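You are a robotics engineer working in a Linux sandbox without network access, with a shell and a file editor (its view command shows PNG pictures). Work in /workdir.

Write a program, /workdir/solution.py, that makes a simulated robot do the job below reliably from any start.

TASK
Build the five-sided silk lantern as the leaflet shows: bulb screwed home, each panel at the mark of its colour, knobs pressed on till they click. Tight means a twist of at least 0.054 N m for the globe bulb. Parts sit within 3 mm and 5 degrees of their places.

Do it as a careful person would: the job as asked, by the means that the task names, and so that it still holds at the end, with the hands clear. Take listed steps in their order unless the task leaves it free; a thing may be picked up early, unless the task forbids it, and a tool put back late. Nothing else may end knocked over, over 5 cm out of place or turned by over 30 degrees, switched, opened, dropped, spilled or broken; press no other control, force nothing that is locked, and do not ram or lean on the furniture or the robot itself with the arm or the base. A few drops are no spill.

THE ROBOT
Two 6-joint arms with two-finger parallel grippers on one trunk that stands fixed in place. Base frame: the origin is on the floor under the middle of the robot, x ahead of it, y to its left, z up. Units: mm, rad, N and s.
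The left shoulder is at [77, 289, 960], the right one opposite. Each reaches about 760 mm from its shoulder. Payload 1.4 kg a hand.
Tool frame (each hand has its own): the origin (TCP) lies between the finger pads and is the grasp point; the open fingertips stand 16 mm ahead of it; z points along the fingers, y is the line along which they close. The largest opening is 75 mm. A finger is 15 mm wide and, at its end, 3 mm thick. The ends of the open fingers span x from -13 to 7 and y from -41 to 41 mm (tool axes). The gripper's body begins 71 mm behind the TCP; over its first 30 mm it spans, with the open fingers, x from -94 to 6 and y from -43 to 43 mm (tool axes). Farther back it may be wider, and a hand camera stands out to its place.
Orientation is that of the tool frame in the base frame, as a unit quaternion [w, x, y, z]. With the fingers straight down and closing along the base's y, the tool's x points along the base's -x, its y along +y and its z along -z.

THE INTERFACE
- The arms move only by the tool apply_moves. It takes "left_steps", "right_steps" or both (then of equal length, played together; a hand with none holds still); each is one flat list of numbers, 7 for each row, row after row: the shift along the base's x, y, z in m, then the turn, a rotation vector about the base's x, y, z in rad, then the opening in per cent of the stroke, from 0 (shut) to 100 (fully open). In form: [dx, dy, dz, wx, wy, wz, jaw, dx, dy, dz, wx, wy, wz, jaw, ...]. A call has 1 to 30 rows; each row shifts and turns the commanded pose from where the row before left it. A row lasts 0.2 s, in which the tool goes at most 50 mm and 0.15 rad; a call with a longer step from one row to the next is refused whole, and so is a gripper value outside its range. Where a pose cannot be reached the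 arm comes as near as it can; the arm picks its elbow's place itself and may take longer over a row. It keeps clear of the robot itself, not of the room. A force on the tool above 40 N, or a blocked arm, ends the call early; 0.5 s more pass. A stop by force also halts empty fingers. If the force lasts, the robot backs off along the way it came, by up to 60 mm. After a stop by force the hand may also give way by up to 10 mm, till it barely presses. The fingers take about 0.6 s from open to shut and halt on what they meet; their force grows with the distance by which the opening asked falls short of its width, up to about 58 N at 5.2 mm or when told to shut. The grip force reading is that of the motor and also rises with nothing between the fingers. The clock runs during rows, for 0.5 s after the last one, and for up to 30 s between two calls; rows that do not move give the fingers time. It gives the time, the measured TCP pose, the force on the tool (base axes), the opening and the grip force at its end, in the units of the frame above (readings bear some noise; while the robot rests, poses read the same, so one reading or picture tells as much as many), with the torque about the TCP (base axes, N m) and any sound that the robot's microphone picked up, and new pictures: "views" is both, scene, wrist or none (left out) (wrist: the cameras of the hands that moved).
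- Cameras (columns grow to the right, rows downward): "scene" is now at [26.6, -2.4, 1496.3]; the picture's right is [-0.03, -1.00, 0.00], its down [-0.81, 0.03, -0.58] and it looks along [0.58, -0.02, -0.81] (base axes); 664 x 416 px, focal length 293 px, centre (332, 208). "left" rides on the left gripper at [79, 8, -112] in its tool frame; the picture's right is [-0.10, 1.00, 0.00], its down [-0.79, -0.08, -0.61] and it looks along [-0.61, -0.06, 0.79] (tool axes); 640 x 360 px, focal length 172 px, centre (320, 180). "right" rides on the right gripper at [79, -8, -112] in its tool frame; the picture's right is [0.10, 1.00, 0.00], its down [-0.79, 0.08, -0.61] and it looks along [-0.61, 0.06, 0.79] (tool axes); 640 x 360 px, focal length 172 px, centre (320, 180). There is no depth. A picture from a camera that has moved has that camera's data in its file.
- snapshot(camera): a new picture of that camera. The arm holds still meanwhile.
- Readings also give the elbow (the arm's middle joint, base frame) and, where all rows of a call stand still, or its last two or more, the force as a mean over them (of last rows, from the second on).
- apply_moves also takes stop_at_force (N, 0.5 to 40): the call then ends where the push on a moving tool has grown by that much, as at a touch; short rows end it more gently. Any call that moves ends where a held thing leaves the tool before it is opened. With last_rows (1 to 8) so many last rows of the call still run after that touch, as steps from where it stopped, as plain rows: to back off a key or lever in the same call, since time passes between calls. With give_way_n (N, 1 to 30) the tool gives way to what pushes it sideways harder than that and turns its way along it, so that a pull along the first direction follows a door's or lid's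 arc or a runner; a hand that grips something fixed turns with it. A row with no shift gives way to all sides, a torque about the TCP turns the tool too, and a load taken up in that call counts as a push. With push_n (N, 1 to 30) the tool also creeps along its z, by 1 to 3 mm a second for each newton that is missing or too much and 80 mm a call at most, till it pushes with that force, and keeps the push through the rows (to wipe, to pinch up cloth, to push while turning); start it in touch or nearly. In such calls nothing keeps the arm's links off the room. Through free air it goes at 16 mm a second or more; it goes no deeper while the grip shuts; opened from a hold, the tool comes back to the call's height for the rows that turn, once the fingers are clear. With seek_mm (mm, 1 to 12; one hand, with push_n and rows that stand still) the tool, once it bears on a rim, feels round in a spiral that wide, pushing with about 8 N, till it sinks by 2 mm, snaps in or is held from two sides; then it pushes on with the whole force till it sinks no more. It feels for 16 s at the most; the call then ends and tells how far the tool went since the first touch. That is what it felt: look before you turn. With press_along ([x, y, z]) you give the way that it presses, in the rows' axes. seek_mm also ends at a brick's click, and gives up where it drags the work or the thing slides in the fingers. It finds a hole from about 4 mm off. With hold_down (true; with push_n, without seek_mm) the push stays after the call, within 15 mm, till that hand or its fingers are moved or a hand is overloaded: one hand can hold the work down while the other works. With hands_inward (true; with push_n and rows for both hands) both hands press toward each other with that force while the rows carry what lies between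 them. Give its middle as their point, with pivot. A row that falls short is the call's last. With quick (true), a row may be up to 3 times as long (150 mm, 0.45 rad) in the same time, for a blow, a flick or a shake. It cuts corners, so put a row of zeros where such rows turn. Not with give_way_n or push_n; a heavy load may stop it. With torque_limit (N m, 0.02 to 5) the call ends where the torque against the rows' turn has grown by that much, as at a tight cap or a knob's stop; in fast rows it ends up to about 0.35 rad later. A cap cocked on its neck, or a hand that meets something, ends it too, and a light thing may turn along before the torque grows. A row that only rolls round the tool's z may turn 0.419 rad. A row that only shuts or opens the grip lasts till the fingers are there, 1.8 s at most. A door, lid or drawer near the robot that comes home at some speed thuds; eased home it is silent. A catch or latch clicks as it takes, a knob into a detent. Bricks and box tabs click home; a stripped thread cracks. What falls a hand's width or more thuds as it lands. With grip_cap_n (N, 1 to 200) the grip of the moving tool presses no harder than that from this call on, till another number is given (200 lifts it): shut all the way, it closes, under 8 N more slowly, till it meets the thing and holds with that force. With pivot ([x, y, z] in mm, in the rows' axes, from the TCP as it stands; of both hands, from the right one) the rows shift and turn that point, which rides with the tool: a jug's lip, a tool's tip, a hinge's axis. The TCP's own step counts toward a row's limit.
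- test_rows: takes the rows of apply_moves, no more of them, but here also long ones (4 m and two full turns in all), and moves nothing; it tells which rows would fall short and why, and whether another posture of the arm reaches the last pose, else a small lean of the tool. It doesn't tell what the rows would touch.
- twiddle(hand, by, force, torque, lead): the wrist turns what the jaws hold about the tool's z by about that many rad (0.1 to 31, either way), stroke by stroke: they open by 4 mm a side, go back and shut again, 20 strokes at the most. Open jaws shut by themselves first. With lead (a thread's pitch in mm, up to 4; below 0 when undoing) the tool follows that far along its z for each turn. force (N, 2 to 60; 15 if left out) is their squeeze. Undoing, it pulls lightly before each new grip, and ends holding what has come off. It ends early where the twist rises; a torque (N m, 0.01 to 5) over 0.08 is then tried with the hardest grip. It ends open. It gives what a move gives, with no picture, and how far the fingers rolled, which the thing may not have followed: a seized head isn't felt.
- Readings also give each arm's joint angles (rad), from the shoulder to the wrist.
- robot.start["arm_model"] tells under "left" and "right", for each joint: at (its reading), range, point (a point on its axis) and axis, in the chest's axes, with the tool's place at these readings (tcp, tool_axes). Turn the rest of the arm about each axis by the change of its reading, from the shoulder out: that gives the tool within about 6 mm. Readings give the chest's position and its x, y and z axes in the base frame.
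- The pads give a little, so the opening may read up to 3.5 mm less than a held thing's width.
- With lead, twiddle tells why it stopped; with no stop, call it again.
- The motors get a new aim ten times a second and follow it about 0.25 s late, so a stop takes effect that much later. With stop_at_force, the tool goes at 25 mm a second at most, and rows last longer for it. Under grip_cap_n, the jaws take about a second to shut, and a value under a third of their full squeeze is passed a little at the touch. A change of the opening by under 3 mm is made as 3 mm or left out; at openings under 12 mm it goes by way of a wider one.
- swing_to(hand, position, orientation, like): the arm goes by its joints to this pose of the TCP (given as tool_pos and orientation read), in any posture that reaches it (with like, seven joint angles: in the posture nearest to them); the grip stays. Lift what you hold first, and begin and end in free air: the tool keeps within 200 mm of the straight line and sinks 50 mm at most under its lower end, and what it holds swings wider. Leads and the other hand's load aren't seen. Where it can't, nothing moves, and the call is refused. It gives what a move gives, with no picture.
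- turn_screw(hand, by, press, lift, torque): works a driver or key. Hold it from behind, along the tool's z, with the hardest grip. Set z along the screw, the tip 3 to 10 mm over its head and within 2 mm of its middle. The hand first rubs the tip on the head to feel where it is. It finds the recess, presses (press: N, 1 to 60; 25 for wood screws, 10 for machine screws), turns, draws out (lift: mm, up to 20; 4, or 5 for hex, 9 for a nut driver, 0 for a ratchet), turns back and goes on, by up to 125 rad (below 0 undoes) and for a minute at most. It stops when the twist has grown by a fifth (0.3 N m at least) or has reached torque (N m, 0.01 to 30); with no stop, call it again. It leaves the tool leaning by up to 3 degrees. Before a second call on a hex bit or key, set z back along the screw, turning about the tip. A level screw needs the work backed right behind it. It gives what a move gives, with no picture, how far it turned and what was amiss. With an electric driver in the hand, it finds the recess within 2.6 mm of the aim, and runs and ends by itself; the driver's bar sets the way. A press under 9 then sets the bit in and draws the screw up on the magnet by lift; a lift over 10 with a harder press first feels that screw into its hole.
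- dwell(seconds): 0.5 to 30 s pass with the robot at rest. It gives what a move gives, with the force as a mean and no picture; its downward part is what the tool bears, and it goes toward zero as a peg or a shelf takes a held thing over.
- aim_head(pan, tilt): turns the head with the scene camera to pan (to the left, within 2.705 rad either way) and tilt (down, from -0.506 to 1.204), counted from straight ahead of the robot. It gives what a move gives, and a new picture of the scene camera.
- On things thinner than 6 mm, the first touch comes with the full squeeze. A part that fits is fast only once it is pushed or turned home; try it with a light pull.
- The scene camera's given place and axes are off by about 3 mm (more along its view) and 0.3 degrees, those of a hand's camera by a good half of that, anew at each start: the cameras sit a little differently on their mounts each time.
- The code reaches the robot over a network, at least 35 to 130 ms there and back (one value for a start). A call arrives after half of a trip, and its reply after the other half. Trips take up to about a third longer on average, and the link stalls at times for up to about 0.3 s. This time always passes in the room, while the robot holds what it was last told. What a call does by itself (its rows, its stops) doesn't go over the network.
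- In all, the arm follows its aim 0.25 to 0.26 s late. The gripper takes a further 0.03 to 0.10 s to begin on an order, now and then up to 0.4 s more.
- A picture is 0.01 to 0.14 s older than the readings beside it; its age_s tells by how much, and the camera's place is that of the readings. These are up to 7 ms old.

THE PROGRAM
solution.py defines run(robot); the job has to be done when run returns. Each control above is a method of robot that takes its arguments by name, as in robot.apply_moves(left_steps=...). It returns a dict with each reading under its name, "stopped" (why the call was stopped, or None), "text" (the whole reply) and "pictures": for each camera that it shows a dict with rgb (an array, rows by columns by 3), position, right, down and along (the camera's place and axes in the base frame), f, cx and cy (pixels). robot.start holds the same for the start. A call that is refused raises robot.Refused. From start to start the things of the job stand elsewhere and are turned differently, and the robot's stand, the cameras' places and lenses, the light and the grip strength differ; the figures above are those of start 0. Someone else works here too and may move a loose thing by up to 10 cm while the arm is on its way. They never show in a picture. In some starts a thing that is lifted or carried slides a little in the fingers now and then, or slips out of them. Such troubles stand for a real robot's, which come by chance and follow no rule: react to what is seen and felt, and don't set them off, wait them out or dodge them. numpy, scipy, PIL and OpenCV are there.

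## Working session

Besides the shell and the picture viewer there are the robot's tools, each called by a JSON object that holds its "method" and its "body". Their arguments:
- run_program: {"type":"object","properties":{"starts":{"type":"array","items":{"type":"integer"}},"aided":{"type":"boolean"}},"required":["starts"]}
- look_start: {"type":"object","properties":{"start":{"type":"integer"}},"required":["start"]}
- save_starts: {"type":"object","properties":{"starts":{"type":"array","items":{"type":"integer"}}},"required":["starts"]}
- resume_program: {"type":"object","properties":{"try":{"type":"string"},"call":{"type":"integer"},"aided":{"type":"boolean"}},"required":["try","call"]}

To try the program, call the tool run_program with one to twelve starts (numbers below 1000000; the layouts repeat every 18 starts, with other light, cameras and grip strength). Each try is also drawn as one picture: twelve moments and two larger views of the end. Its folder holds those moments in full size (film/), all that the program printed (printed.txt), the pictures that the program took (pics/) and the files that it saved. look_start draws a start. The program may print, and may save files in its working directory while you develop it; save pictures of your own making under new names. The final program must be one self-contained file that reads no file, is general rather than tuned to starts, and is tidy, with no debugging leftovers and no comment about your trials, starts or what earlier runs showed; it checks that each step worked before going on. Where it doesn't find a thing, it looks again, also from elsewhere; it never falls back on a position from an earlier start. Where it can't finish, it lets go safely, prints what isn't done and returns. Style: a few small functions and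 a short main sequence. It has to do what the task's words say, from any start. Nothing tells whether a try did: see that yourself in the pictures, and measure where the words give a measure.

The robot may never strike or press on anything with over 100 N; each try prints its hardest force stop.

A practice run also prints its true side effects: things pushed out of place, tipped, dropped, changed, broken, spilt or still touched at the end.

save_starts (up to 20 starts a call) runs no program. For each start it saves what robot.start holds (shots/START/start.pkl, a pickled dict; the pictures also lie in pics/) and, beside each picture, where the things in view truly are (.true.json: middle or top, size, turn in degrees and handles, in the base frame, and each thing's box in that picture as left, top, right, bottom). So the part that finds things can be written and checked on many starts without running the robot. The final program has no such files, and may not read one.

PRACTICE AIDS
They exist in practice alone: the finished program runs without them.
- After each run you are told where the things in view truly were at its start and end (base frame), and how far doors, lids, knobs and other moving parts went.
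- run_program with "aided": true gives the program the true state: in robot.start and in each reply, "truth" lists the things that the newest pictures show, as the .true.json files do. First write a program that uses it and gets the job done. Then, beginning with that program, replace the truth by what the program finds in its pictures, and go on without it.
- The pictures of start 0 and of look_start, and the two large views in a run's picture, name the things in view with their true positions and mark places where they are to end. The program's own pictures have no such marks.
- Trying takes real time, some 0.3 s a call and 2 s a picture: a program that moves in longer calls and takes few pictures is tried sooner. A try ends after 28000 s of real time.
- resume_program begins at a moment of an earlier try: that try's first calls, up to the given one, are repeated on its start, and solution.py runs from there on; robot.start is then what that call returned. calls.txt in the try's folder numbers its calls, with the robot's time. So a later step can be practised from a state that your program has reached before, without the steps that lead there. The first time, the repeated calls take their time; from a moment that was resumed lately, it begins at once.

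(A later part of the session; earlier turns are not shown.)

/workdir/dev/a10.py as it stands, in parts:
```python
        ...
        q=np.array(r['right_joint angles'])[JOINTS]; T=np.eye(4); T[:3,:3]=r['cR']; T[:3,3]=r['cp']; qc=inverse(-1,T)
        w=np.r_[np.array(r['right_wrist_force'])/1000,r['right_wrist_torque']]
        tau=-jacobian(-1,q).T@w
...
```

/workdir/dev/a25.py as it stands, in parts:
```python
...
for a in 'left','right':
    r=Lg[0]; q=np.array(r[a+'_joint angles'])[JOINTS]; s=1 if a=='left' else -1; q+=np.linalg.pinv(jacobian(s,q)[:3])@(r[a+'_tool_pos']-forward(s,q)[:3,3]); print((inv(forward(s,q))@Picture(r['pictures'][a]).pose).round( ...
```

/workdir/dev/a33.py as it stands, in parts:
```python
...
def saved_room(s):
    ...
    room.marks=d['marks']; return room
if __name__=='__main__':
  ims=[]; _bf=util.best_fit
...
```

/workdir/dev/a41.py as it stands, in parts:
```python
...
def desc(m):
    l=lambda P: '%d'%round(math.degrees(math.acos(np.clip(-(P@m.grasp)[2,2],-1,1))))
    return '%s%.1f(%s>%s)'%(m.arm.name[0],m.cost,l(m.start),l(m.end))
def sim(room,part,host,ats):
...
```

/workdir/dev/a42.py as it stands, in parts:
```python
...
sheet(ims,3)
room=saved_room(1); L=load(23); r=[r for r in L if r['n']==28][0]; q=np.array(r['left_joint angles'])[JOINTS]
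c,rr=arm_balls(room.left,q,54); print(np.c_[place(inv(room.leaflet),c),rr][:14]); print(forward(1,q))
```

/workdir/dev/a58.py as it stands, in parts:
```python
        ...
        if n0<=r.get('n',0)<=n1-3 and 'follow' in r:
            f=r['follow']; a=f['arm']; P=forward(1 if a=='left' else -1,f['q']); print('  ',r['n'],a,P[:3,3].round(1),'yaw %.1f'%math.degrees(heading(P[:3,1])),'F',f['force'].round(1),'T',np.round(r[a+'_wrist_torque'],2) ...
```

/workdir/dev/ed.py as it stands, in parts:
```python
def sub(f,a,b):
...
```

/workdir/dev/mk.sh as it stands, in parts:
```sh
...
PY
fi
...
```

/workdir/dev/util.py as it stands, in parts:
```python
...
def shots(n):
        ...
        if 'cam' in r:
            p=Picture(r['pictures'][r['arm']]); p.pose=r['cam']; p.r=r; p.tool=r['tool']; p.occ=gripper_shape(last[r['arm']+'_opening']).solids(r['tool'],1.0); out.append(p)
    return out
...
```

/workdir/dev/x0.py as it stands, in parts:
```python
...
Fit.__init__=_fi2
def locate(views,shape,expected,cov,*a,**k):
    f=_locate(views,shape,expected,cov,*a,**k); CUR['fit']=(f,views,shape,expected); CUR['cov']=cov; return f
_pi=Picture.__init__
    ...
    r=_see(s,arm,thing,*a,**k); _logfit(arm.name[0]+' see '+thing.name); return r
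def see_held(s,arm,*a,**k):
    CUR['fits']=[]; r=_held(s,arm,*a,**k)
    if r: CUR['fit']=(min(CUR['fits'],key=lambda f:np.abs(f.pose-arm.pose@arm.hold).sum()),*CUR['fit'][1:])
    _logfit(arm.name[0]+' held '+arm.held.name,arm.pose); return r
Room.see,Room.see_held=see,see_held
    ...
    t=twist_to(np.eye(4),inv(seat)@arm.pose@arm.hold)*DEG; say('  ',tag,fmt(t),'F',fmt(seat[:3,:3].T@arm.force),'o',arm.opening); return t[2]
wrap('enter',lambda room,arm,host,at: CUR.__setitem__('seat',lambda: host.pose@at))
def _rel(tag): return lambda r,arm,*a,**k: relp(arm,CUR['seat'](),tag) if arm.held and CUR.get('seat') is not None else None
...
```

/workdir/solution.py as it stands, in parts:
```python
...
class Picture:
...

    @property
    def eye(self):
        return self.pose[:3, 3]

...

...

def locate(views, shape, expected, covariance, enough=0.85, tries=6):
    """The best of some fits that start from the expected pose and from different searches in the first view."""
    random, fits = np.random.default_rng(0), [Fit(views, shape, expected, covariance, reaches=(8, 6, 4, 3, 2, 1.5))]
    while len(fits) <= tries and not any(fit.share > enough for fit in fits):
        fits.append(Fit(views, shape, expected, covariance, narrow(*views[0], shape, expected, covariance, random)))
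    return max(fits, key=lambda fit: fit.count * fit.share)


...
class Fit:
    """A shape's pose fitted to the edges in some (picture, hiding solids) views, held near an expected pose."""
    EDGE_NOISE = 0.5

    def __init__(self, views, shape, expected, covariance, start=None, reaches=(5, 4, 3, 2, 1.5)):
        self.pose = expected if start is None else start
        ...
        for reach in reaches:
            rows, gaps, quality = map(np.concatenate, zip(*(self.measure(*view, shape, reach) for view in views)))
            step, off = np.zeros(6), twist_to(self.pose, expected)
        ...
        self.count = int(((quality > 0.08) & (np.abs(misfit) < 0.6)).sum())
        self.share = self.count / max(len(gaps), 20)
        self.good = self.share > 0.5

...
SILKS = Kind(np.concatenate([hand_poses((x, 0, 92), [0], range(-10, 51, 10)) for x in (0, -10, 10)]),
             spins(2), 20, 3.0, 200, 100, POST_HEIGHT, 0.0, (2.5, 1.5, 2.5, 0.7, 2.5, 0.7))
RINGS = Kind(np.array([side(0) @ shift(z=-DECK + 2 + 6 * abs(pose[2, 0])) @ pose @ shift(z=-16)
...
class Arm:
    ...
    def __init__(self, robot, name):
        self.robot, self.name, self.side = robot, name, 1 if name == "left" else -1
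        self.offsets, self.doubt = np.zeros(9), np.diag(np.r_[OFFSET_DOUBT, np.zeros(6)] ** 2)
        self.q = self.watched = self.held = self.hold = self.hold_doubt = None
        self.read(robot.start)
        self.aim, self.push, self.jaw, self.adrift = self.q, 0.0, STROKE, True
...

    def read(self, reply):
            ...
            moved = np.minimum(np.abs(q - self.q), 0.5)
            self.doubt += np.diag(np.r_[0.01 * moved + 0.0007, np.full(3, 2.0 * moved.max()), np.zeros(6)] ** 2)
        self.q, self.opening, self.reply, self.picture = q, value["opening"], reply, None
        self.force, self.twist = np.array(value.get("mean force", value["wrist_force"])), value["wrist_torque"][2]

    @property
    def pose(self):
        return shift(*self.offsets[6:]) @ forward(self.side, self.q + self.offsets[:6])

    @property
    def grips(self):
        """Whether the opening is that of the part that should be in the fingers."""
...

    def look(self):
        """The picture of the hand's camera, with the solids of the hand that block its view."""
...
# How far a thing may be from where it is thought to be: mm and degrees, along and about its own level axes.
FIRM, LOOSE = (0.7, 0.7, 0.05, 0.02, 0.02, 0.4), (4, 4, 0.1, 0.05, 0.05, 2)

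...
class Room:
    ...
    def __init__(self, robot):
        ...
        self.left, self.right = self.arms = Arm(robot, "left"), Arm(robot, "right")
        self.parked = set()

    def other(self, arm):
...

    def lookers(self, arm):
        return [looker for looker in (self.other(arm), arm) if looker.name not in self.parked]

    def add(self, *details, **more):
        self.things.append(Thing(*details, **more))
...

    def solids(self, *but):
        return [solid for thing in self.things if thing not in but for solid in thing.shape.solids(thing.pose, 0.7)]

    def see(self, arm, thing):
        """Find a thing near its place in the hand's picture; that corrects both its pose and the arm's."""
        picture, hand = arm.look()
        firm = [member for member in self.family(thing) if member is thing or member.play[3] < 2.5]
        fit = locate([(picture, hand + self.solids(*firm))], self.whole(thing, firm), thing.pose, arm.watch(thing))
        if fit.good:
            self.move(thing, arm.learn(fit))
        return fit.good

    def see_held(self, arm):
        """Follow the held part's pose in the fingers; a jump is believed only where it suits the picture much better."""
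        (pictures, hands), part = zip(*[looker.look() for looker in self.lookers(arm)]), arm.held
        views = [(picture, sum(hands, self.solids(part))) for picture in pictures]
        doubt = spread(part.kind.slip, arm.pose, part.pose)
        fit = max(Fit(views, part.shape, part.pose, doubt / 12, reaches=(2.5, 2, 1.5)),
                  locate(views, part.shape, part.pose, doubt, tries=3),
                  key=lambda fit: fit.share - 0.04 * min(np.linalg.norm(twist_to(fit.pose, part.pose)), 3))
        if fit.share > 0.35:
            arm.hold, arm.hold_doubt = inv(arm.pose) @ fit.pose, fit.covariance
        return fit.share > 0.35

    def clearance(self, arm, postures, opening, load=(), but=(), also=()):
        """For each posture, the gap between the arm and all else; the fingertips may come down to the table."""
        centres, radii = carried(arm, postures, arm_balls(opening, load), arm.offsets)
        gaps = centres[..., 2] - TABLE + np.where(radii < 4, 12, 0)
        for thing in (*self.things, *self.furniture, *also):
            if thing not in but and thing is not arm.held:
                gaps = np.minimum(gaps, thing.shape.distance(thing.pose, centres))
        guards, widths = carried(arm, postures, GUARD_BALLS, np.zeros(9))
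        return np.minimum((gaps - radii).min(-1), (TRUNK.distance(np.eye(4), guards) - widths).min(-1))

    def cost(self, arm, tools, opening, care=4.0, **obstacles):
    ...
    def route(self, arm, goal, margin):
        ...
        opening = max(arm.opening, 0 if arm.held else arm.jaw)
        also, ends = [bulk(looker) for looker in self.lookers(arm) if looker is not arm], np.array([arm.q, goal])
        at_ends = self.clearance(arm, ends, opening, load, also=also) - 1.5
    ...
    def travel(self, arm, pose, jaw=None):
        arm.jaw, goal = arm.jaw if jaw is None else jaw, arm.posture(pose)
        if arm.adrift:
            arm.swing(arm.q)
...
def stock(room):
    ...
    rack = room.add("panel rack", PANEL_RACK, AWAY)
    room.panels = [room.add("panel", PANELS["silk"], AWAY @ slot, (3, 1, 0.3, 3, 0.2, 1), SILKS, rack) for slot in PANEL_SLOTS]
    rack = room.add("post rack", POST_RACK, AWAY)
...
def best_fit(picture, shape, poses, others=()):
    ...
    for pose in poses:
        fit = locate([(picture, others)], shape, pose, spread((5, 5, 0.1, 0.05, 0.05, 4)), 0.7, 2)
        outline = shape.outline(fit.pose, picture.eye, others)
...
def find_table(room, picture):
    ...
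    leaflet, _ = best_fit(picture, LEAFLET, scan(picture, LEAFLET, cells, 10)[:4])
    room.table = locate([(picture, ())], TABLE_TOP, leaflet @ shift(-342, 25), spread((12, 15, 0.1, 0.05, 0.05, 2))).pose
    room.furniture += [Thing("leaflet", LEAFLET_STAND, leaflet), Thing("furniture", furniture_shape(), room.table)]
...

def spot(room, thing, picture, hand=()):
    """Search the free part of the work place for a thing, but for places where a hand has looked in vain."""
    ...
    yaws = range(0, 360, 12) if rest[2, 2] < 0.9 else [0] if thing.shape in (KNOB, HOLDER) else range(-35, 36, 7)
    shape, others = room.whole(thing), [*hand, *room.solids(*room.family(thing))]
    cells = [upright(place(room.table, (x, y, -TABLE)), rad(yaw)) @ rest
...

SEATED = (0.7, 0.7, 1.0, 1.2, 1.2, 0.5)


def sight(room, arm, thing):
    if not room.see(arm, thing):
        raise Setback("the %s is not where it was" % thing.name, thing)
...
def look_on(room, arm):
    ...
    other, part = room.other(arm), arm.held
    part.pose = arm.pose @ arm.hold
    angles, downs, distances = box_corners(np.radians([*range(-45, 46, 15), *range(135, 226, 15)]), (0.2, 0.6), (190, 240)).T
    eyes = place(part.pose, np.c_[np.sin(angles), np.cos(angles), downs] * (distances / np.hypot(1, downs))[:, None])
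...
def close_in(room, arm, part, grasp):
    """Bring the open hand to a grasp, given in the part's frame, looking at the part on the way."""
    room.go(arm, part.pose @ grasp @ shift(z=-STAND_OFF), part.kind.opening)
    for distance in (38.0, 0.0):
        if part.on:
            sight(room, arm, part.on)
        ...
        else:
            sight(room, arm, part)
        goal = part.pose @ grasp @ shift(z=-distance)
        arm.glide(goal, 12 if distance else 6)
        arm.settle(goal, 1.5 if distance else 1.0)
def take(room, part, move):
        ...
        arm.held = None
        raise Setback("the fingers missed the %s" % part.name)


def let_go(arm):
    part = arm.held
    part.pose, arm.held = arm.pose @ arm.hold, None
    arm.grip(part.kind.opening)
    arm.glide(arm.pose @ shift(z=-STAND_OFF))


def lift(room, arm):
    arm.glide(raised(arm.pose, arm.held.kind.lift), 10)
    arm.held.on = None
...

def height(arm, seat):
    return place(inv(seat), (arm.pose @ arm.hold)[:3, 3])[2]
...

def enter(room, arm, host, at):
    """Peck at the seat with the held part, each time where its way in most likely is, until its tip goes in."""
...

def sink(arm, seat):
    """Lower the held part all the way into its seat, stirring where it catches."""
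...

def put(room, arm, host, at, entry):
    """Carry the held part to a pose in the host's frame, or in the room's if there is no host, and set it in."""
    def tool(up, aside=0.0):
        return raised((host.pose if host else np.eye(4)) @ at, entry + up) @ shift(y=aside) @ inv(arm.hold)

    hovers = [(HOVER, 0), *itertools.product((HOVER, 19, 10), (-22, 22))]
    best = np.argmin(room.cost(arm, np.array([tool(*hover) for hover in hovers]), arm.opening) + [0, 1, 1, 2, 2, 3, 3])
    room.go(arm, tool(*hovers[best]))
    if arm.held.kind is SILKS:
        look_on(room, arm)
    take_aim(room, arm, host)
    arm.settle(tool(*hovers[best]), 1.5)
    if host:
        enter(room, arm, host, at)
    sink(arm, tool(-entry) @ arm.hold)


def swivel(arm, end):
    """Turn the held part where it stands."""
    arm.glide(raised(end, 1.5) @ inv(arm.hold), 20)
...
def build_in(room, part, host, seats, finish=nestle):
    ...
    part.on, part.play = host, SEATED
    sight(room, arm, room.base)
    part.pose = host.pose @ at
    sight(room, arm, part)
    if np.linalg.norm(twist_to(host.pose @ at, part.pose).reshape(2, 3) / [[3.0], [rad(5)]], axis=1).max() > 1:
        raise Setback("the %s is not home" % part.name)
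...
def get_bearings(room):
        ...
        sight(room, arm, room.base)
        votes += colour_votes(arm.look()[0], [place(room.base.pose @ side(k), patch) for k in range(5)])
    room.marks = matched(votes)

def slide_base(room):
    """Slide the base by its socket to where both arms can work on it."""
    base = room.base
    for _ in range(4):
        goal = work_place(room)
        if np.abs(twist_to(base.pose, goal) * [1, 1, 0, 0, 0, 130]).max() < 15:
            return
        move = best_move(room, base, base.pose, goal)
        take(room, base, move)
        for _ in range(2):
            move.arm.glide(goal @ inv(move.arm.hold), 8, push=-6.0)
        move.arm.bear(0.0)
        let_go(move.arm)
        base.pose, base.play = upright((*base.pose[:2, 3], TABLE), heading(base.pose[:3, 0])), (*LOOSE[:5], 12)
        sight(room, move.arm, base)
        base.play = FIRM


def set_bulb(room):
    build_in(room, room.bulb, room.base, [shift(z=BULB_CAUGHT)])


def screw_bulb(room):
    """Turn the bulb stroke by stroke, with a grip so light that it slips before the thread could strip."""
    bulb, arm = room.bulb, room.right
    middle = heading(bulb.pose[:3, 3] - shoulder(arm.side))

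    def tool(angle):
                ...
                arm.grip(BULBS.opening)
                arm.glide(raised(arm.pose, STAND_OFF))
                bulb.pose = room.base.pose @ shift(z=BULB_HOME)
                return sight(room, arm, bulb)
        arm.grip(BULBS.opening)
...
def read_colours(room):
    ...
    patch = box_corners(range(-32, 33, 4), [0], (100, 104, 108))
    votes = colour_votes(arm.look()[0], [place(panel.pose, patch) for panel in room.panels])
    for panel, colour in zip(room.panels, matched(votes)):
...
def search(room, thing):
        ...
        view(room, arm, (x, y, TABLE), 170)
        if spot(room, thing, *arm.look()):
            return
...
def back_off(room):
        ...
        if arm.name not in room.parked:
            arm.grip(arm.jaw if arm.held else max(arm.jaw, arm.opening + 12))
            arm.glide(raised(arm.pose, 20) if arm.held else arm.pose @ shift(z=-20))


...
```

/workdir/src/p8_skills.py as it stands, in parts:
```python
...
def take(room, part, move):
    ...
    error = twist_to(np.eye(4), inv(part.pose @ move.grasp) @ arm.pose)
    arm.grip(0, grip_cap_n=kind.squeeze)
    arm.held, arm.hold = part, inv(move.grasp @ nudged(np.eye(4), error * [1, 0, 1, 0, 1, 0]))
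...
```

```bash
cd /workdir/dev; cp -r ../src ../tmp/src_035; cat > /tmp/e.py <<'E'
from ed import sub
import glob,re
# ---- single view fits
sub('p2','''def locate(views, shape, expected, covariance, enough=0.85, tries=6):
    """The best of some fits that start from the expected pose and from different searches in the first view."""
    random, fits = np.random.default_rng(0), [Fit(views, shape, expected, covariance, reaches=(8, 6, 4, 3, 2, 1.5))]
    while len(fits) <= tries and not any(fit.share > enough for fit in fits):
        fits.append(Fit(views, shape, expected, covariance, narrow(*views[0], shape, expected, covariance, random)))
''','''def locate(picture, others, shape, expected, covariance, enough=0.85, tries=6):
    """The best of some fits that start from the expected pose and from different searches."""
    random, task = np.random.default_rng(0), (picture, others, shape, expected, covariance)
    fits = [Fit(*task, reaches=(8, 6, 4, 3, 2, 1.5))]
    while len(fits) <= tries and not any(fit.share > enough for fit in fits):
        fits.append(Fit(*task, narrow(*task, random)))
''')
sub('p2','''    """A shape's pose fitted to the edges in some (picture, hiding solids) views, held near an expected pose."""''',
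'''    """A shape's pose fitted to the edges in a picture, held near an expected pose; other solids may hide it in part."""''')
sub('p2','def __init__(self, views, shape,','def __init__(self, picture, others, shape,')
sub('p2','map(np.concatenate, zip(*(self.measure(*view, shape, reach) for view in views)))','self.measure(picture, others, shape, reach)')
sub('p2','max(len(gaps), 20)','max(len(gaps), 14)')
sub('p6','locate([(picture, others)], shape','locate(picture, others, shape')
sub('p6','locate([(picture, ())], TABLE_TOP','locate(picture, (), TABLE_TOP')
sub('p6','def spot(room, thing, picture, hand=()):','def spot(room, thing, picture):')
sub('p6','[*hand, *room.solids(*room.family(thing))]','room.solids(*room.family(thing))')
sub('p6','(3, 1, 0.3, 3, 0.2, 1), SILKS','(0.5, 1, 0.3, 3, 0.2, 1), SILKS')
sub('p3','POST_HEIGHT, 0.0, (2.5, 1.5, 2.5, 0.7, 2.5, 0.7))','POST_HEIGHT, 0.0, (0.2, 1.5, 0.2, 0.7, 0.1, 0.7))')
# ---- arm
sub('p4','''        self.offsets, self.doubt = np.zeros(9), np.diag(np.r_[OFFSET_DOUBT, np.zeros(6)] ** 2)
        self.q = self.watched = self.held = self.hold = self.hold_doubt = None
''','''        self.offsets, self.drift = np.zeros(9), OFFSET_DOUBT ** 2
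        self.q = self.held = self.hold = self.hold_doubt = self.way_out = None
''')
sub('p4','self.doubt += np.diag(np.r_[0.01 * moved + 0.0007, np.full(3, 2.0 * moved.max()), np.zeros(6)] ** 2)','self.drift += np.r_[0.01 * moved + 0.0007, np.full(3, 2.0 * moved.max())] ** 2')
sub('p4','''value["wrist_torque"][2]
''','''value["wrist_torque"][2]
        self.correct(0.0)

    def correct(self, change):
        self.offsets = self.offsets + change
        if self.held:
            self.held.pose = self.pose @ self.hold
''')
f=glob.glob('/workdir/src/p4*')[0]; s=open(f).read()
s=s[:s.index('    def look(self):')]+'''    def withdraw(self):
        """Leave a tight place by the way that was noted on going in."""
        way_out, self.way_out = self.way_out, None
        if way_out is not None:
            self.glide(way_out, 12)

    def look(self):
        self.picture = self.picture or Picture(self.robot.snapshot(camera=self.name)["pictures"][self.name])
        self.picture.pose = self.pose @ self.mount
        return self.picture

    def sway(self, point):
        """How a change of the offsets moves a frame at this point that rides with the tool."""
        rates = np.c_[jacobian(self.side, self.q + self.offsets[:6]), np.eye(6, 3)]
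        return np.r_[rates[:3] + np.cross(rates[3:].T, point - self.pose[:3, 3]).T, rates[3:]]


'''
open(f,'w').write(s)
# ---- room
f=glob.glob('/workdir/src/p5*')[0]; s=open(f).read()
s=s[:s.index('    def solids(self, *but):')]+'''    def solids(self, *but):
        """What may block a camera's view: the things and the hands."""
        hands = [gripper_shape(arm.opening + 1).solids(arm.pose, 1.0) for arm in self.arms]
        return sum([thing.shape.solids(thing.pose, 0.7) for thing in self.things if thing not in but] + hands, [])

    def see(self, arm, thing, play=None):
        """Find a thing near its place in the hand's picture; a Kalman filter shares the surprise between it and the arms."""
        if play or thing is not self.watched:
            self.watched, self.doubt = thing, block_diag(self.doubt[:18, :18], thing.doubt(play))
        self.doubt += block_diag(np.diag(np.r_[self.left.drift, self.right.drift]), 0.04 * thing.doubt())
        self.left.drift[:] = self.right.drift[:] = 0
        shows = np.hstack([-each.sway(thing.pose[:3, 3]) * (each is arm) for each in self.arms] + [np.eye(6)])
        firm = [member for member in self.family(thing) if member is thing or member.play[3] < 2.5]
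        total, before = shows @ self.doubt @ shows.T, arm.pose
        fit = locate(arm.look(), self.solids(*firm), self.whole(thing, firm), thing.pose, total)
        if fit.good:
            gain = self.doubt @ shows.T @ np.linalg.inv(total)
            for each, change in zip(self.arms, np.split(gain[:18] @ twist_to(thing.pose, fit.pose), 2)):
                each.correct(change)
            self.doubt -= gain @ (total - fit.covariance) @ gain.T
            self.move(thing, arm.pose @ inv(before) @ fit.pose)
        return fit.good

    def see_held(self, arm, looker, slip):
        """Follow the held part's pose in the fingers; a jump is believed only where it suits the picture much better."""
        part = arm.held
        task, doubt = (looker.look(), self.solids(part), part.shape, part.pose), spread(slip, arm.pose, part.pose)
        fit = max(Fit(*task, doubt / 12, reaches=(2.5, 2, 1.5)), locate(*task, doubt, tries=3),
                  key=lambda fit: fit.share - 0.04 * min(np.linalg.norm(twist_to(fit.pose, part.pose)), 3))
        if fit.share > 0.35:
            part.pose, arm.hold, arm.hold_doubt = fit.pose, inv(arm.pose) @ fit.pose, fit.covariance
        return fit.share > 0.35

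'''+s[s.index('    def clearance('):]
open(f,'w').write(s)
sub('p5','''    @property
    def doubt(self):
        return spread(self.play, ''','''    def doubt(self, play=None):
        return spread(play or self.play, ''')
sub('p5','''        self.parked = set()
''','''        self.parked, self.watched, self.doubt = set(), None, np.zeros((24, 24))
''')
sub('p5','''    def lookers(self, arm):
        return [looker for looker in (self.other(arm), arm) if looker.name not in self.parked]

''','')
sub('p5','[bulk(looker) for looker in self.lookers(arm) if looker is not arm]','[bulk(other) for other in self.arms if other is not arm and other.name not in self.parked]')
sub('p5','''        arm.jaw, goal = arm.jaw if jaw is None else jaw, arm.posture(pose)
''','''        arm.jaw, arm.way_out, goal = arm.jaw if jaw is None else jaw, None, arm.posture(pose)
''')
# ---- skills
sub('p8','''def sight(room, arm, thing):
    if not room.see(arm, thing):''','''def sight(room, arm, thing, play=None):
    if not room.see(arm, thing, play):''')
sub('p8','''    part.pose = arm.pose @ arm.hold
    angles''','''    angles''')
sub('p8','''    room.go(arm, part.pose @ grasp @ shift(z=-STAND_OFF), part.kind.opening)
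''','''    room.go(arm, part.pose @ grasp @ shift(z=-STAND_OFF), part.kind.opening)
    arm.way_out = arm.pose
''')
sub('p8','''        raise Setback("the fingers missed the %s" % part.name)
''','''        raise Setback("the fingers missed the %s" % part.name)
    arm.way_out = raised(arm.pose, kind.entry + 8 if part.play is SEATED else kind.lift)
''')
sub('p8','''    part.pose, arm.held = arm.pose @ arm.hold, None
    arm.grip(part.kind.opening)
    arm.glide(arm.pose @ shift(z=-STAND_OFF))
''','''    arm.held, arm.way_out = None, arm.pose @ shift(z=-STAND_OFF)
    arm.grip(part.kind.opening)
    arm.withdraw()
''')
f=glob.glob('/workdir/src/p8*')[0]; s=open(f).read()
s=s[:s.index('def lift(room, arm):')]+'''def check_hold(room, arm):
    """See how the part sits in the fingers, with the other hand's camera too if that looks on."""
    other = room.other(arm)
    if arm.grips and other.name not in room.parked:
        room.see_held(arm, other, (4, 1.5, 4, 0.7, 3, 0.7))
    if not (arm.grips and room.see_held(arm, arm, arm.held.kind.slip)):
        raise Setback("the %s slipped" % arm.held.name)


def take_aim(room, arm, host):
    """See afresh where the host is, and how the part sits in the fingers."""
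    other = room.other(arm)
    if host:
        sight(room, arm, host)
    if other.name not in room.parked:
        other.picture = None
        sight(room, other, host)
    check_hold(room, arm)


'''+s[s.index('def height(arm, seat):'):s.index('def enter(')]+'''def peck(arm, seat, belief):
    """Set the held part's tip down where its way in most likely is; if it doesn't go in there, that grows less likely."""
    kind = arm.held.kind
    goal = seat @ shift(*SPOTS[belief.argmax()] + kind.entry * UP) @ inv(arm.hold)
    arm.settle(goal, 0.6, place(arm.hold, kind.tip * UP), 7, True)
    arm.dip(height(arm, seat) - kind.entry + 2)
    arm.dip(6)
    if height(arm, seat) < kind.entry - 4.5:
        return True
    feel_tip(arm, seat)
    landing = place(inv(seat) @ arm.pose @ arm.hold, kind.tip * UP)
    belief *= 1 - 0.85 * np.exp(-((SPOTS - landing)[:, :2] ** 2).sum(1) / 1.5)
    arm.dip(height(arm, seat) - kind.entry - 3)
    return False


def enter(room, arm, host, at, hover):
    """Peck at the seat until the held part goes in, taking aim anew every few times."""
    kind, across = arm.held.kind, (inv(host.pose @ at) @ arm.pose)[:3, 1]
    belief = np.exp(-((SPOTS ** 2).sum(1) + (SPOTS @ across) ** 2) / 7)
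    for attempt in range(6):
        arm.way_out = raised(host.pose @ at, kind.entry + 6) @ inv(arm.hold)
        arm.glide(arm.way_out, 6)
        if height(arm, host.pose @ at) < kind.entry + 12 or arm.force[2] < 2.5:
            take_aim(room, arm, host)
            if any(peck(arm, host.pose @ at, belief) for _ in range(3 if attempt else 2)):
                return
        if kind is SILKS:
            arm.glide(hover(), 8)
            if room.other(arm).name in room.parked:
                look_on(room, arm)
                belief = belief ** 0.3
            take_aim(room, arm, host)
            arm.settle(hover(), 1.5)
    raise Setback("the %s does not go in" % arm.held.name)


'''+s[s.index('def sink('):s.index('def put(')]+'''def put(room, arm, host, at, entry):
    """Carry the held part to a pose in the host's frame, or in the room's if there is no host, and set it in."""
    def tool(up, aside=0.0):
        return raised((host.pose if host else np.eye(4)) @ at, entry + up) @ shift(y=aside) @ inv(arm.hold)

    arm.withdraw()
    arm.held.on = None
    check_hold(room, arm)
    hovers = [(HOVER, 0), *itertools.product((HOVER, 19, 10), (-22, 22))]
    best = np.argmin(room.cost(arm, np.array([tool(*hover) for hover in hovers]), arm.opening) + [0, 1, 1, 2, 2, 3, 3])
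    room.go(arm, tool(*hovers[best]))
    take_aim(room, arm, host)
    arm.settle(tool(*hovers[best]), 1.5)
    if host:
        enter(room, arm, host, at, lambda: tool(*hovers[best]))
    sink(arm, tool(-entry) @ arm.hold)


'''+s[s.index('def swivel('):]
open(f,'w').write(s)
sub('p8','''            lift(room, arm)
            put(room, arm, host''','''            put(room, arm, host''')
sub('p8','''            lift(room, arm)
''','')
sub('p8','''SEATED = (0.7, 0.7, 1.0, 1.2, 1.2, 0.5)
''','''SEATED = (0.7, 0.7, 1.0, 1.2, 1.2, 0.5)
SPOTS = box_corners(np.arange(-5, 5.1, 0.5), np.arange(-5, 5.1, 0.5), [0])
''')
sub('p8','''    sight(room, arm, part)
    if np.linalg.norm(twist_to(host.pose @ at, part.pose).reshape(2, 3) / [[3.0], [rad(5)]], axis=1).max() > 1:
''','''    seen = room.see(arm, part) or part.kind is SILKS
    if not seen or np.linalg.norm(twist_to(host.pose @ at, part.pose).reshape(2, 3) / [[3.0], [rad(5)]], axis=1).max() > 1:
''')
# ---- job
f=glob.glob('/workdir/src/p9*')[0]; s=open(f).read()
s=s[:s.index('def slide_base(')]+'''def slide_base(room):
    """Slide the base by its socket to where both arms can work on it; the hand has to lead it, as it lags behind."""
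    base, goal = room.base, work_place(room)

    def miss():
        twist = twist_to(base.pose, goal) * [1, 1, 0, 0, 0, 1]
        return twist if np.linalg.norm(twist[:2]) > 10 or abs(twist[5]) > rad(5) else None

    if miss() is None:
        return
    move = best_move(room, base, base.pose, goal)
    take(room, base, move)
    arm, lead = move.arm, goal @ inv(move.arm.hold)
    for _ in range(5):
        arm.glide(lead, 8, push=-6.0)
        sight(room, arm, base, DRAGGED)
        arm.hold = inv(arm.pose) @ upright((*base.pose[:2, 3], TABLE), heading(base.pose[:3, 0]))
        if miss() is None:
            break
        lead = nudged(lead, miss().clip(*np.outer((-1, 1), [8, 8, 0, 0, 0, 0.3])))
    arm.bear(0.0)
    let_go(arm)
    base.pose = upright((*base.pose[:2, 3], TABLE), heading(base.pose[:3, 0]))
    sight(room, arm, base, DRAGGED)


'''+s[s.index('def set_bulb('):]
open(f,'w').write(s)
sub('p5','FIRM, LOOSE = (0.7, 0.7, 0.05, 0.02, 0.02, 0.4), (4, 4, 0.1, 0.05, 0.05, 2)','FIRM, LOOSE, DRAGGED = (0.7, 0.7, 0.05, 0.02, 0.02, 0.4), (4, 4, 0.1, 0.05, 0.05, 2), (4, 4, 0.1, 0.05, 0.05, 12)')
sub('p9','colour_votes(arm.look()[0], [place(room.base','colour_votes(arm.look(), [place(room.base')
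sub('p9','colour_votes(arm.look()[0], [place(panel','colour_votes(arm.look(), [place(panel')
sub('p9','spot(room, thing, *arm.look())','spot(room, thing, arm.look())')
sub('p9','''            arm.grip(arm.jaw if arm.held else max(arm.jaw, arm.opening + 12))
            arm.glide(raised(arm.pose, 20) if arm.held else arm.pose @ shift(z=-20))
''','''            arm.grip(arm.jaw if arm.held else max(arm.jaw, arm.opening + 12))
            arm.withdraw()
''')
sub('p9','''    sight(room, arm, room.base)
    arm.glide(tool(0), 8)
''','''    sight(room, arm, room.base)
    arm.way_out = arm.pose
    arm.glide(tool(0), 8)
''')
sub('p9','''                arm.glide(raised(arm.pose, STAND_OFF))
''','''                arm.glide(raised(arm.pose, STAND_OFF))
                arm.way_out = None
''')
X='/workdir/dev/x0.py'
sub(X,'''def locate(views,shape,expected,cov,*a,**k):
    f=_locate(views,shape,expected,cov,*a,**k); CUR['fit']=(f,views,shape,expected)''','''def locate(pic,oth,shape,expected,cov,*a,**k):
    f=_locate(pic,oth,shape,expected,cov,*a,**k); CUR['fit']=(f,[(pic,oth)],shape,expected)''')
sub(X,'''def see_held(s,arm,*a,**k):
    CUR['fits']=[]; r=_held(s,arm,*a,**k)''','''def see_held(s,arm,looker,*a,**k):
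    CUR['fits']=[]; r=_held(s,arm,looker,*a,**k)''')
sub(X,"_logfit(arm.name[0]+' held '","_logfit(looker.name[0]+' held '")
sub(X,"lambda room,arm,host,at: CUR","lambda room,arm,host,at,*a: CUR")
E
PYTHONPATH=. python /tmp/e.py; cd ..; dev/mk.sh e17; python -m pyflakes solution.py 2>&1 | head
```

```text
python3.13: No module named pyflakes
```

```bash
cd /workdir/dev; cat > /tmp/e.py <<'E'
from ed import sub
sub('p8','''    """See how the part sits in the fingers, with the other hand's camera too if that looks on."""
    other = room.other(arm)
    if arm.grips and other.name not in room.parked:
        room.see_held(arm, other, (4, 1.5, 4, 0.7, 3, 0.7))
''','')
sub('p8','''    """See afresh where the host is, and how the part sits in the fingers."""''','''    """See afresh where the host is and how the part sits in the fingers, with the other hand's camera too if it looks on."""''')
sub('p8','''        sight(room, other, host)
''','''        if room.see(other, host):
            room.see_held(arm, other, (4, 1.5, 4, 0.7, 3, 0.7))
''')
E
PYTHONPATH=. python /tmp/e.py
cat > dry.py <<'E'
# dry.py S..: whole job on an ideal kinematic robot, vision stubbed; checks logic and planning
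from a33 import *
import util,traceback
class Dry:
    Refused=KeyError
    def __init__(s,room,start):
        s.room,s.start,s.n,s.turns=room,start,0,0; s.q={}; s.cmd={}; s.op={'left':75.,'right':75.}; s.worst=(99,'')
        for a in room.arms: s.q[a.name]=a.q.copy(); s.cmd[a.name]=forward(a.side,a.q)
    def reply(s,**more):
        s.n+=1; r=dict(stopped=None,text='click',pictures=s.start['pictures'])
        for a in s.room.arms:
            q=s.q[a.name]; r.update({a.name+'_joint angles':np.insert(q,2,0),a.name+'_tool_pos':forward(a.side,q)[:3,3],a.name+'_opening':s.op[a.name],a.name+'_wrist_force':[0,0,0],a.name+'_wrist_torque':[0,0,.2*(s.turns>4)]})
        return r
    def apply_moves(s,**k):
        for a in s.room.arms:
            for row in np.reshape(k.get(a.name+'_steps',[]),(-1,7)):
                s.cmd[a.name]=nudged(s.cmd[a.name],row[:6]*[1e3,1e3,1e3,1,1,1]); aim=inverse(a.side,s.cmd[a.name])
                s.q[a.name]=np.clip(s.q[a.name],aim-.8*SLACK[1],aim-.8*SLACK[0]); s.op[a.name]=row[6]*.75
                if row[6]==0:
                    t=min((t for t in s.room.things if t.kind),key=lambda t:t.shape.distance(t.pose,(a.pose@shift(z=8))[None,:3,3])[0]) if not a.held else a.held
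                    s.op[a.name]=t.kind.width
        if k.get('grip_cap_n')==8: s.turns+=1
        return s.reply()
    def swing_to(s,hand,like,**k):
        a=getattr(s.room,hand); s.q[hand]=np.delete(like,2); s.cmd[hand]=forward(a.side,s.q[hand]); return s.reply()
    def snapshot(s,**k): return s.reply()
    def aim_head(s,**k): return s.reply()
def desc(m):
    l=lambda P: '%d'%round(math.degrees(math.acos(np.clip(-(P@m.grasp)[2,2],-1,1))))
    return '%s%.1f(%s>%s)'%(m.arm.name[0],m.cost,l(m.start),l(m.end))
def held(s,arm,*a): arm.hold_doubt=np.eye(6); return True
Room.see=lambda *a,**k: True; Room.see_held=held
_take=util.take; OUT=[]
def take(room,part,m): OUT.append(part.name[:2]+':'+desc(m)); _take(room,part,m)
util.take=take
if __name__=='__main__':
  for s in map(int,sys.argv[1:]):
    t=time.time(); room=saved_room(s); marks=room.marks; names=[p.name.split()[0] for p in room.panels]; d=Dry(room,room.robot.start); room.robot=room.left.robot=room.right.robot=d; room.parked=set(); OUT.clear()
    for p in room.panels: p.play=(0.5,1,0.3,3,0.2,1)
    ans=[marks,names]; util.matched=lambda v: ans.pop(0)
    for f in STEPS:
        try: f(room)
        except Setback as e: OUT.append('!!%s %s'%(e,[f.name for f in traceback.extract_tb(e.__traceback__)][1:])); break
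    print(s,*OUT,'calls',d.n,'%ds'%(time.time()-t),flush=True)
E
export OMP_NUM_THREADS=1; python dry.py 1 2 3 & python dry.py 0 4 6; wait
```

```text
1 ba:r0.0(0>0) bu:l0.7(24>50) po:r0.3(0>0) po:r0.2(0>0) po:r0.2(10>10) po:r0.2(0>0) po:r0.1(0>0) ye:r0.4(20>20) bl:r0.4(10>10) gr:r0.6(20>20) re:r0.3(10>10) pu:r0.3(10>10) ri:r0.1(0>0) kn:r0.8(10>10) kn:l0.7(10>10) kn:r0.9(10>10) kn:r1.3(20>20) !!no grasp takes the knob to its place ['set_knob', 'build_in', 'bring', 'next_move'] calls 338 28s
0 ba:r0.2(20>20) bu:l0.8(33>50) po:r0.9(30>30) po:r1.0(40>40) po:r0.8(30>30) po:r0.7(30>30) po:r0.5(30>30) po:r0.4(30>30) ye:r1.1(30>30) bl:r1.0(40>40) gr:r0.4(20>20) re:r0.4(20>20) pu:r0.5(30>30) ri:l0.4(30>30) kn:r0.8(10>10) kn:l0.9(20>20) kn:l0.9(20>20) kn:r0.8(10>10) kn:l1.6(40>40) calls 373 38s
2 ba:r0.0(0>0) bu:l0.9(51>20) po:r0.3(0>0) po:r0.3(20>20) po:r0.4(20>20) po:r0.3(20>20) po:r0.3(20>20) ye:r0.4(20>20) bl:r0.3(10>10) gr:r0.3(10>10) re:r0.5(20>20) pu:r0.4(10>10) ri:r0.2(10>10) kn:r0.5(0>0) kn:l0.9(20>20) kn:r0.5(0>0) kn:r0.5(0>0) kn:l1.8(40>40) calls 357 34s
4 ba:l0.1(10>10) bu:l2.3(42>70) po:r0.5(20>20) po:r0.6(30>30) po:r0.5(20>20) po:r0.5(30>30) po:r0.4(20>20) po:r0.3(20>20) ye:r1.3(20>20) bl:r1.5(50>50) gr:r0.4(20>20) re:r0.4(20>20) pu:r0.6(30>30) ri:l0.2(10>10) kn:l0.7(0>0) kn:l0.6(10>10) kn:l0.9(20>20) kn:r0.9(20>20) kn:l1.9(40>40) !!no way for the left arm ['set_knob', 'build_in', 'bring', 'put', 'go', 'travel'] calls 359 49s
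3 ba:r0.0(0>0) bu:l0.7(30>40) po:r0.1(0>0) po:r0.2(10>10) po:r0.2(10>10) po:r0.2(10>10) po:r0.1(10>10) ye:r0.4(10>10) bl:r0.5(20>20) gr:r0.3(10>10) re:r0.3(10>10) pu:r0.4(10>10) ri:r0.2(10>10) kn:l0.7(10>10) kn:r0.7(0>0) kn:r0.5(0>0) kn:r1.2(20>20) kn:l2.0(30>30) calls 355 36s
6 ba:r0.0(0>0) bu:l0.6(21>50) po:r0.1(0>0) po:r0.2(10>10) po:r0.2(10>10) po:r0.2(10>10) po:r0.1(10>10) ye:r0.5(20>20) bl:r0.4(10>10) gr:r0.4(20>20) re:r0.3(10>10) pu:r0.3(10>10) ri:r0.2(10>10) kn:l0.7(10>10) kn:l1.2(20>20) kn:r1.2(20>20) kn:r0.5(0>0) kn:r1.2(20>20) calls 353 36s
```

```bash
cd /workdir; dev/mk.sh e17
```

```text
(no output)
```

{"method": "run_program", "body": {"starts": [2,3,6], "aided": true}}

```text
start 2: the program ran to its end; ended at 95 s after 28 calls; force stops 0; side effects: ln base is still touched; picture: runs/036_start2/film.png
truly, at the start (base frame, mm): lantern base middle [385.0, -187.0, 770.0], turned -173.0 degrees; grooved post middle [513.0, -349.0, 816.0], turned 180.0 degrees; blue silk panel middle [376.0, -417.0, 801.0], turned 1.0 degrees; grooved post middle [513.0, -394.0, 816.0], turned 180.0 degrees; red silk panel middle [377.0, -494.0, 801.0], turned 1.0 degrees; grooved post middle [512.0, -439.0, 816.0], turned 180.0 degrees; yellow silk panel middle [375.0, -386.0, 801.0], turned 1.0 degrees; grooved post middle [512.0, -484.0, 816.0], turned 180.0 degrees; green silk panel middle [376.0, -458.0, 801.0], turned 1.0 degrees; grooved post middle [512.0, -529.0, 816.0], turned 180.0 degrees; purple silk panel middle [378.0, -525.0, 801.0], turned 1.0 degrees; five-sided crown ring middle [462.0, 75.0, 745.0], turned -90.0 degrees; globe bulb middle [445.0, 250.0, 756.0], turned 75.0 degrees; brass ball knob middle [333.0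, 23.0, 750.0], turned 107.0 degrees; brass ball knob middle [319.0, -32.0, 750.0], turned -75.0 degrees; brass ball knob middle [276.0, 38.0, 750.0], turned -139.0 degrees
truly, at the end (base frame, mm): lantern base middle [214.0, -474.0, 937.0], turned 90.0 degrees; grooved post middle [513.0, -349.0, 816.0], turned 180.0 degrees; blue silk panel middle [376.0, -417.0, 801.0], turned 1.0 degrees; grooved post middle [513.0, -394.0, 816.0], turned 180.0 degrees; red silk panel middle [377.0, -494.0, 801.0], turned 1.0 degrees; grooved post middle [512.0, -439.0, 816.0], turned 180.0 degrees; yellow silk panel middle [375.0, -386.0, 801.0], turned 1.0 degrees; grooved post middle [512.0, -484.0, 816.0], turned 180.0 degrees; green silk panel middle [376.0, -458.0, 801.0], turned 1.0 degrees; grooved post middle [512.0, -529.0, 816.0], turned 180.0 degrees; purple silk panel middle [378.0, -525.0, 801.0], turned 1.0 degrees; five-sided crown ring middle [462.0, 75.0, 745.0], turned -90.0 degrees; globe bulb middle [445.0, 250.0, 756.0], turned 75.0 degrees; brass ball knob middle [333.0, 23.0, 750.0], turned 107.0 degrees; brass ball knob middle [319.0, -32.0, 750.0], turned -75.0 degrees; brass ball knob middle [276.0, 38.0, 750.0], turned -139.0 degrees
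Trying again, as the base is not where it was
Trying again, as no way for the right arm
Trying again, as no way for the right arm
28 SETBACK no way for the right arm ['persist', 'slide_base', 'take', 'close_in', 'go', 'travel', 'travel']

start 3: the program ran to its end; ended at 87 s after 32 calls; force stops 0; side effects: none; picture: runs/036_start3/film.png
truly, at the start (base frame, mm): lantern base middle [353.0, -152.0, 770.0], turned -94.0 degrees; grooved post middle [447.0, -340.0, 816.0], turned -179.0 degrees; blue silk panel middle [310.0, -343.0, 801.0], turned 10.0 degrees; grooved post middle [448.0, -385.0, 816.0], turned -179.0 degrees; red silk panel middle [323.0, -419.0, 801.0], turned 10.0 degrees; grooved post middle [448.0, -430.0, 816.0], turned -179.0 degrees; yellow silk panel middle [304.0, -312.0, 801.0], turned 10.0 degrees; grooved post middle [449.0, -475.0, 816.0], turned -179.0 degrees; green silk panel middle [317.0, -383.0, 801.0], turned 10.0 degrees; grooved post middle [450.0, -520.0, 816.0], turned -179.0 degrees; purple silk panel middle [329.0, -450.0, 801.0], turned 10.0 degrees; five-sided crown ring middle [414.0, 128.0, 745.0], turned -86.0 degrees; globe bulb middle [302.0, 276.0, 756.0], turned -57.0 degrees; brass ball knob middle [260.0, 10.0, 750.0], turned -53.0 degrees; brass ball knob middle [210.0, 63.0, 750.0], turned -30.0 degrees; brass ball knob middle [271.0, 195.0, 750.0], turned -84.0 degrees
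truly, at the end (base frame, mm): lantern base middle [352.0, -130.0, 770.0], turned -77.0 degrees; grooved post middle [447.0, -340.0, 816.0], turned -179.0 degrees; blue silk panel middle [310.0, -343.0, 801.0], turned 10.0 degrees; grooved post middle [448.0, -385.0, 816.0], turned -179.0 degrees; red silk panel middle [323.0, -419.0, 801.0], turned 10.0 degrees; grooved post middle [448.0, -430.0, 816.0], turned -179.0 degrees; yellow silk panel middle [304.0, -312.0, 801.0], turned 10.0 degrees; grooved post middle [449.0, -475.0, 816.0], turned -179.0 degrees; green silk panel middle [317.0, -383.0, 801.0], turned 10.0 degrees; grooved post middle [450.0, -520.0, 816.0], turned -179.0 degrees; purple silk panel middle [329.0, -450.0, 801.0], turned 10.0 degrees; five-sided crown ring middle [414.0, 128.0, 745.0], turned -86.0 degrees; globe bulb middle [302.0, 276.0, 756.0], turned -57.0 degrees; brass ball knob middle [260.0, 10.0, 750.0], turned -53.0 degrees; brass ball knob middle [210.0, 63.0, 750.0], turned -30.0 degrees; brass ball knob middle [271.0, 195.0, 750.0], turned -84.0 degrees
Trying again, as the base is not where it was
32   [apply_moves] stopped in row 19 (right hand): the held thing left the tool; the commanded pose is now the measured one stopped in row 19 (right hand): the held thing left the tool; the commanded pose is now the measured one
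32 SETBACK the right arm was stopped: stopped in row 19 (right hand): the held thing left the tool; the commanded pose is now the measured one ['persist', 'back_off', 'back_off', 'withdraw', 'glide', 'follow', 'follow', 'play']

start 6: the program ran to its end; ended at 700 s after 336 calls; force stops 0; side effects: ln post2 is still touched; picture: runs/036_start6/film.png
truly, at the start (base frame, mm): lantern base middle [321.0, -136.0, 770.0], turned 111.0 degrees; grooved post middle [449.0, -342.0, 816.0], turned 172.0 degrees; blue silk panel middle [309.0, -394.0, 801.0], turned -7.0 degrees; grooved post middle [442.0, -386.0, 816.0], turned 172.0 degrees; red silk panel middle [300.0, -470.0, 801.0], turned -7.0 degrees; grooved post middle [436.0, -431.0, 816.0], turned 172.0 degrees; yellow silk panel middle [313.0, -362.0, 801.0], turned -7.0 degrees; grooved post middle [430.0, -476.0, 816.0], turned 172.0 degrees; green silk panel middle [304.0, -434.0, 801.0], turned -7.0 degrees; grooved post middle [424.0, -520.0, 816.0], turned 172.0 degrees; purple silk panel middle [297.0, -501.0, 801.0], turned -7.0 degrees; five-sided crown ring middle [420.0, 119.0, 745.0], turned -88.0 degrees; globe bulb middle [292.0, 283.0, 757.0], turned 178.0 degrees; brass ball knob middle [221.0, 34.0, 750.0], turned 27.0 degrees; brass ball knob middle [264.0, 59.0, 750.0], turned -60.0 degrees; brass ball knob middle [206.0, 137.0, 750.0], turned 35.0 degrees
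truly, at the end (base frame, mm): lantern base middle [320.0, -133.0, 770.0], turned 95.0 degrees; grooved post middle [384.0, -85.0, 832.0], turned 41.0 degrees; blue silk panel middle [309.0, -394.0, 801.0], turned -7.0 degrees; grooved post middle [392.0, -169.0, 832.0], turned -31.0 degrees; red silk panel middle [300.0, -470.0, 801.0], turned -7.0 degrees; grooved post middle [293.0, -69.0, 846.0], turned 110.0 degrees; yellow silk panel middle [313.0, -362.0, 801.0], turned -7.0 degrees; grooved post middle [430.0, -476.0, 816.0], turned 172.0 degrees; green silk panel middle [304.0, -434.0, 801.0], turned -7.0 degrees; grooved post middle [424.0, -520.0, 816.0], turned 172.0 degrees; purple silk panel middle [297.0, -501.0, 801.0], turned -7.0 degrees; five-sided crown ring middle [420.0, 119.0, 745.0], turned -88.0 degrees; globe bulb middle [330.0, -132.0, 818.0], turned 116.0 degrees; brass ball knob middle [221.0, 34.0, 750.0], turned 27.0 degrees; brass ball knob middle [264.0, 59.0, 750.0], turned -60.0 degrees; brass ball knob middle [206.0, 137.0, 750.0], turned 35.0 degrees
Trying again, as the post does not go home
Trying again, as the post does not go home
Trying again, as the post does not go home
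336 SETBACK the post does not go home ['persist', 'set_post', 'build_in', 'bring', 'put', 'sink']
```

```bash
cd /workdir; python dev/st.py 36
```

```text
2: ba!(the base is not where it was@21) ba!(no way for the right arm@28) ba!(no way for the right arm@28) ba!(no way for the right arm@28) | calls 28
3: ba!(the base is not where it was@30)!(the right arm was stopped: stopped in row 19 (righ@32) | calls 32
6: ba buL1 po1 po1 po4ssssssss!(the post does not go home@241)ssssssss!(the post does not go home@269)ssssssss!(the post does not go home@302)ssssssss!(the post does not go home@336) | calls 336
```

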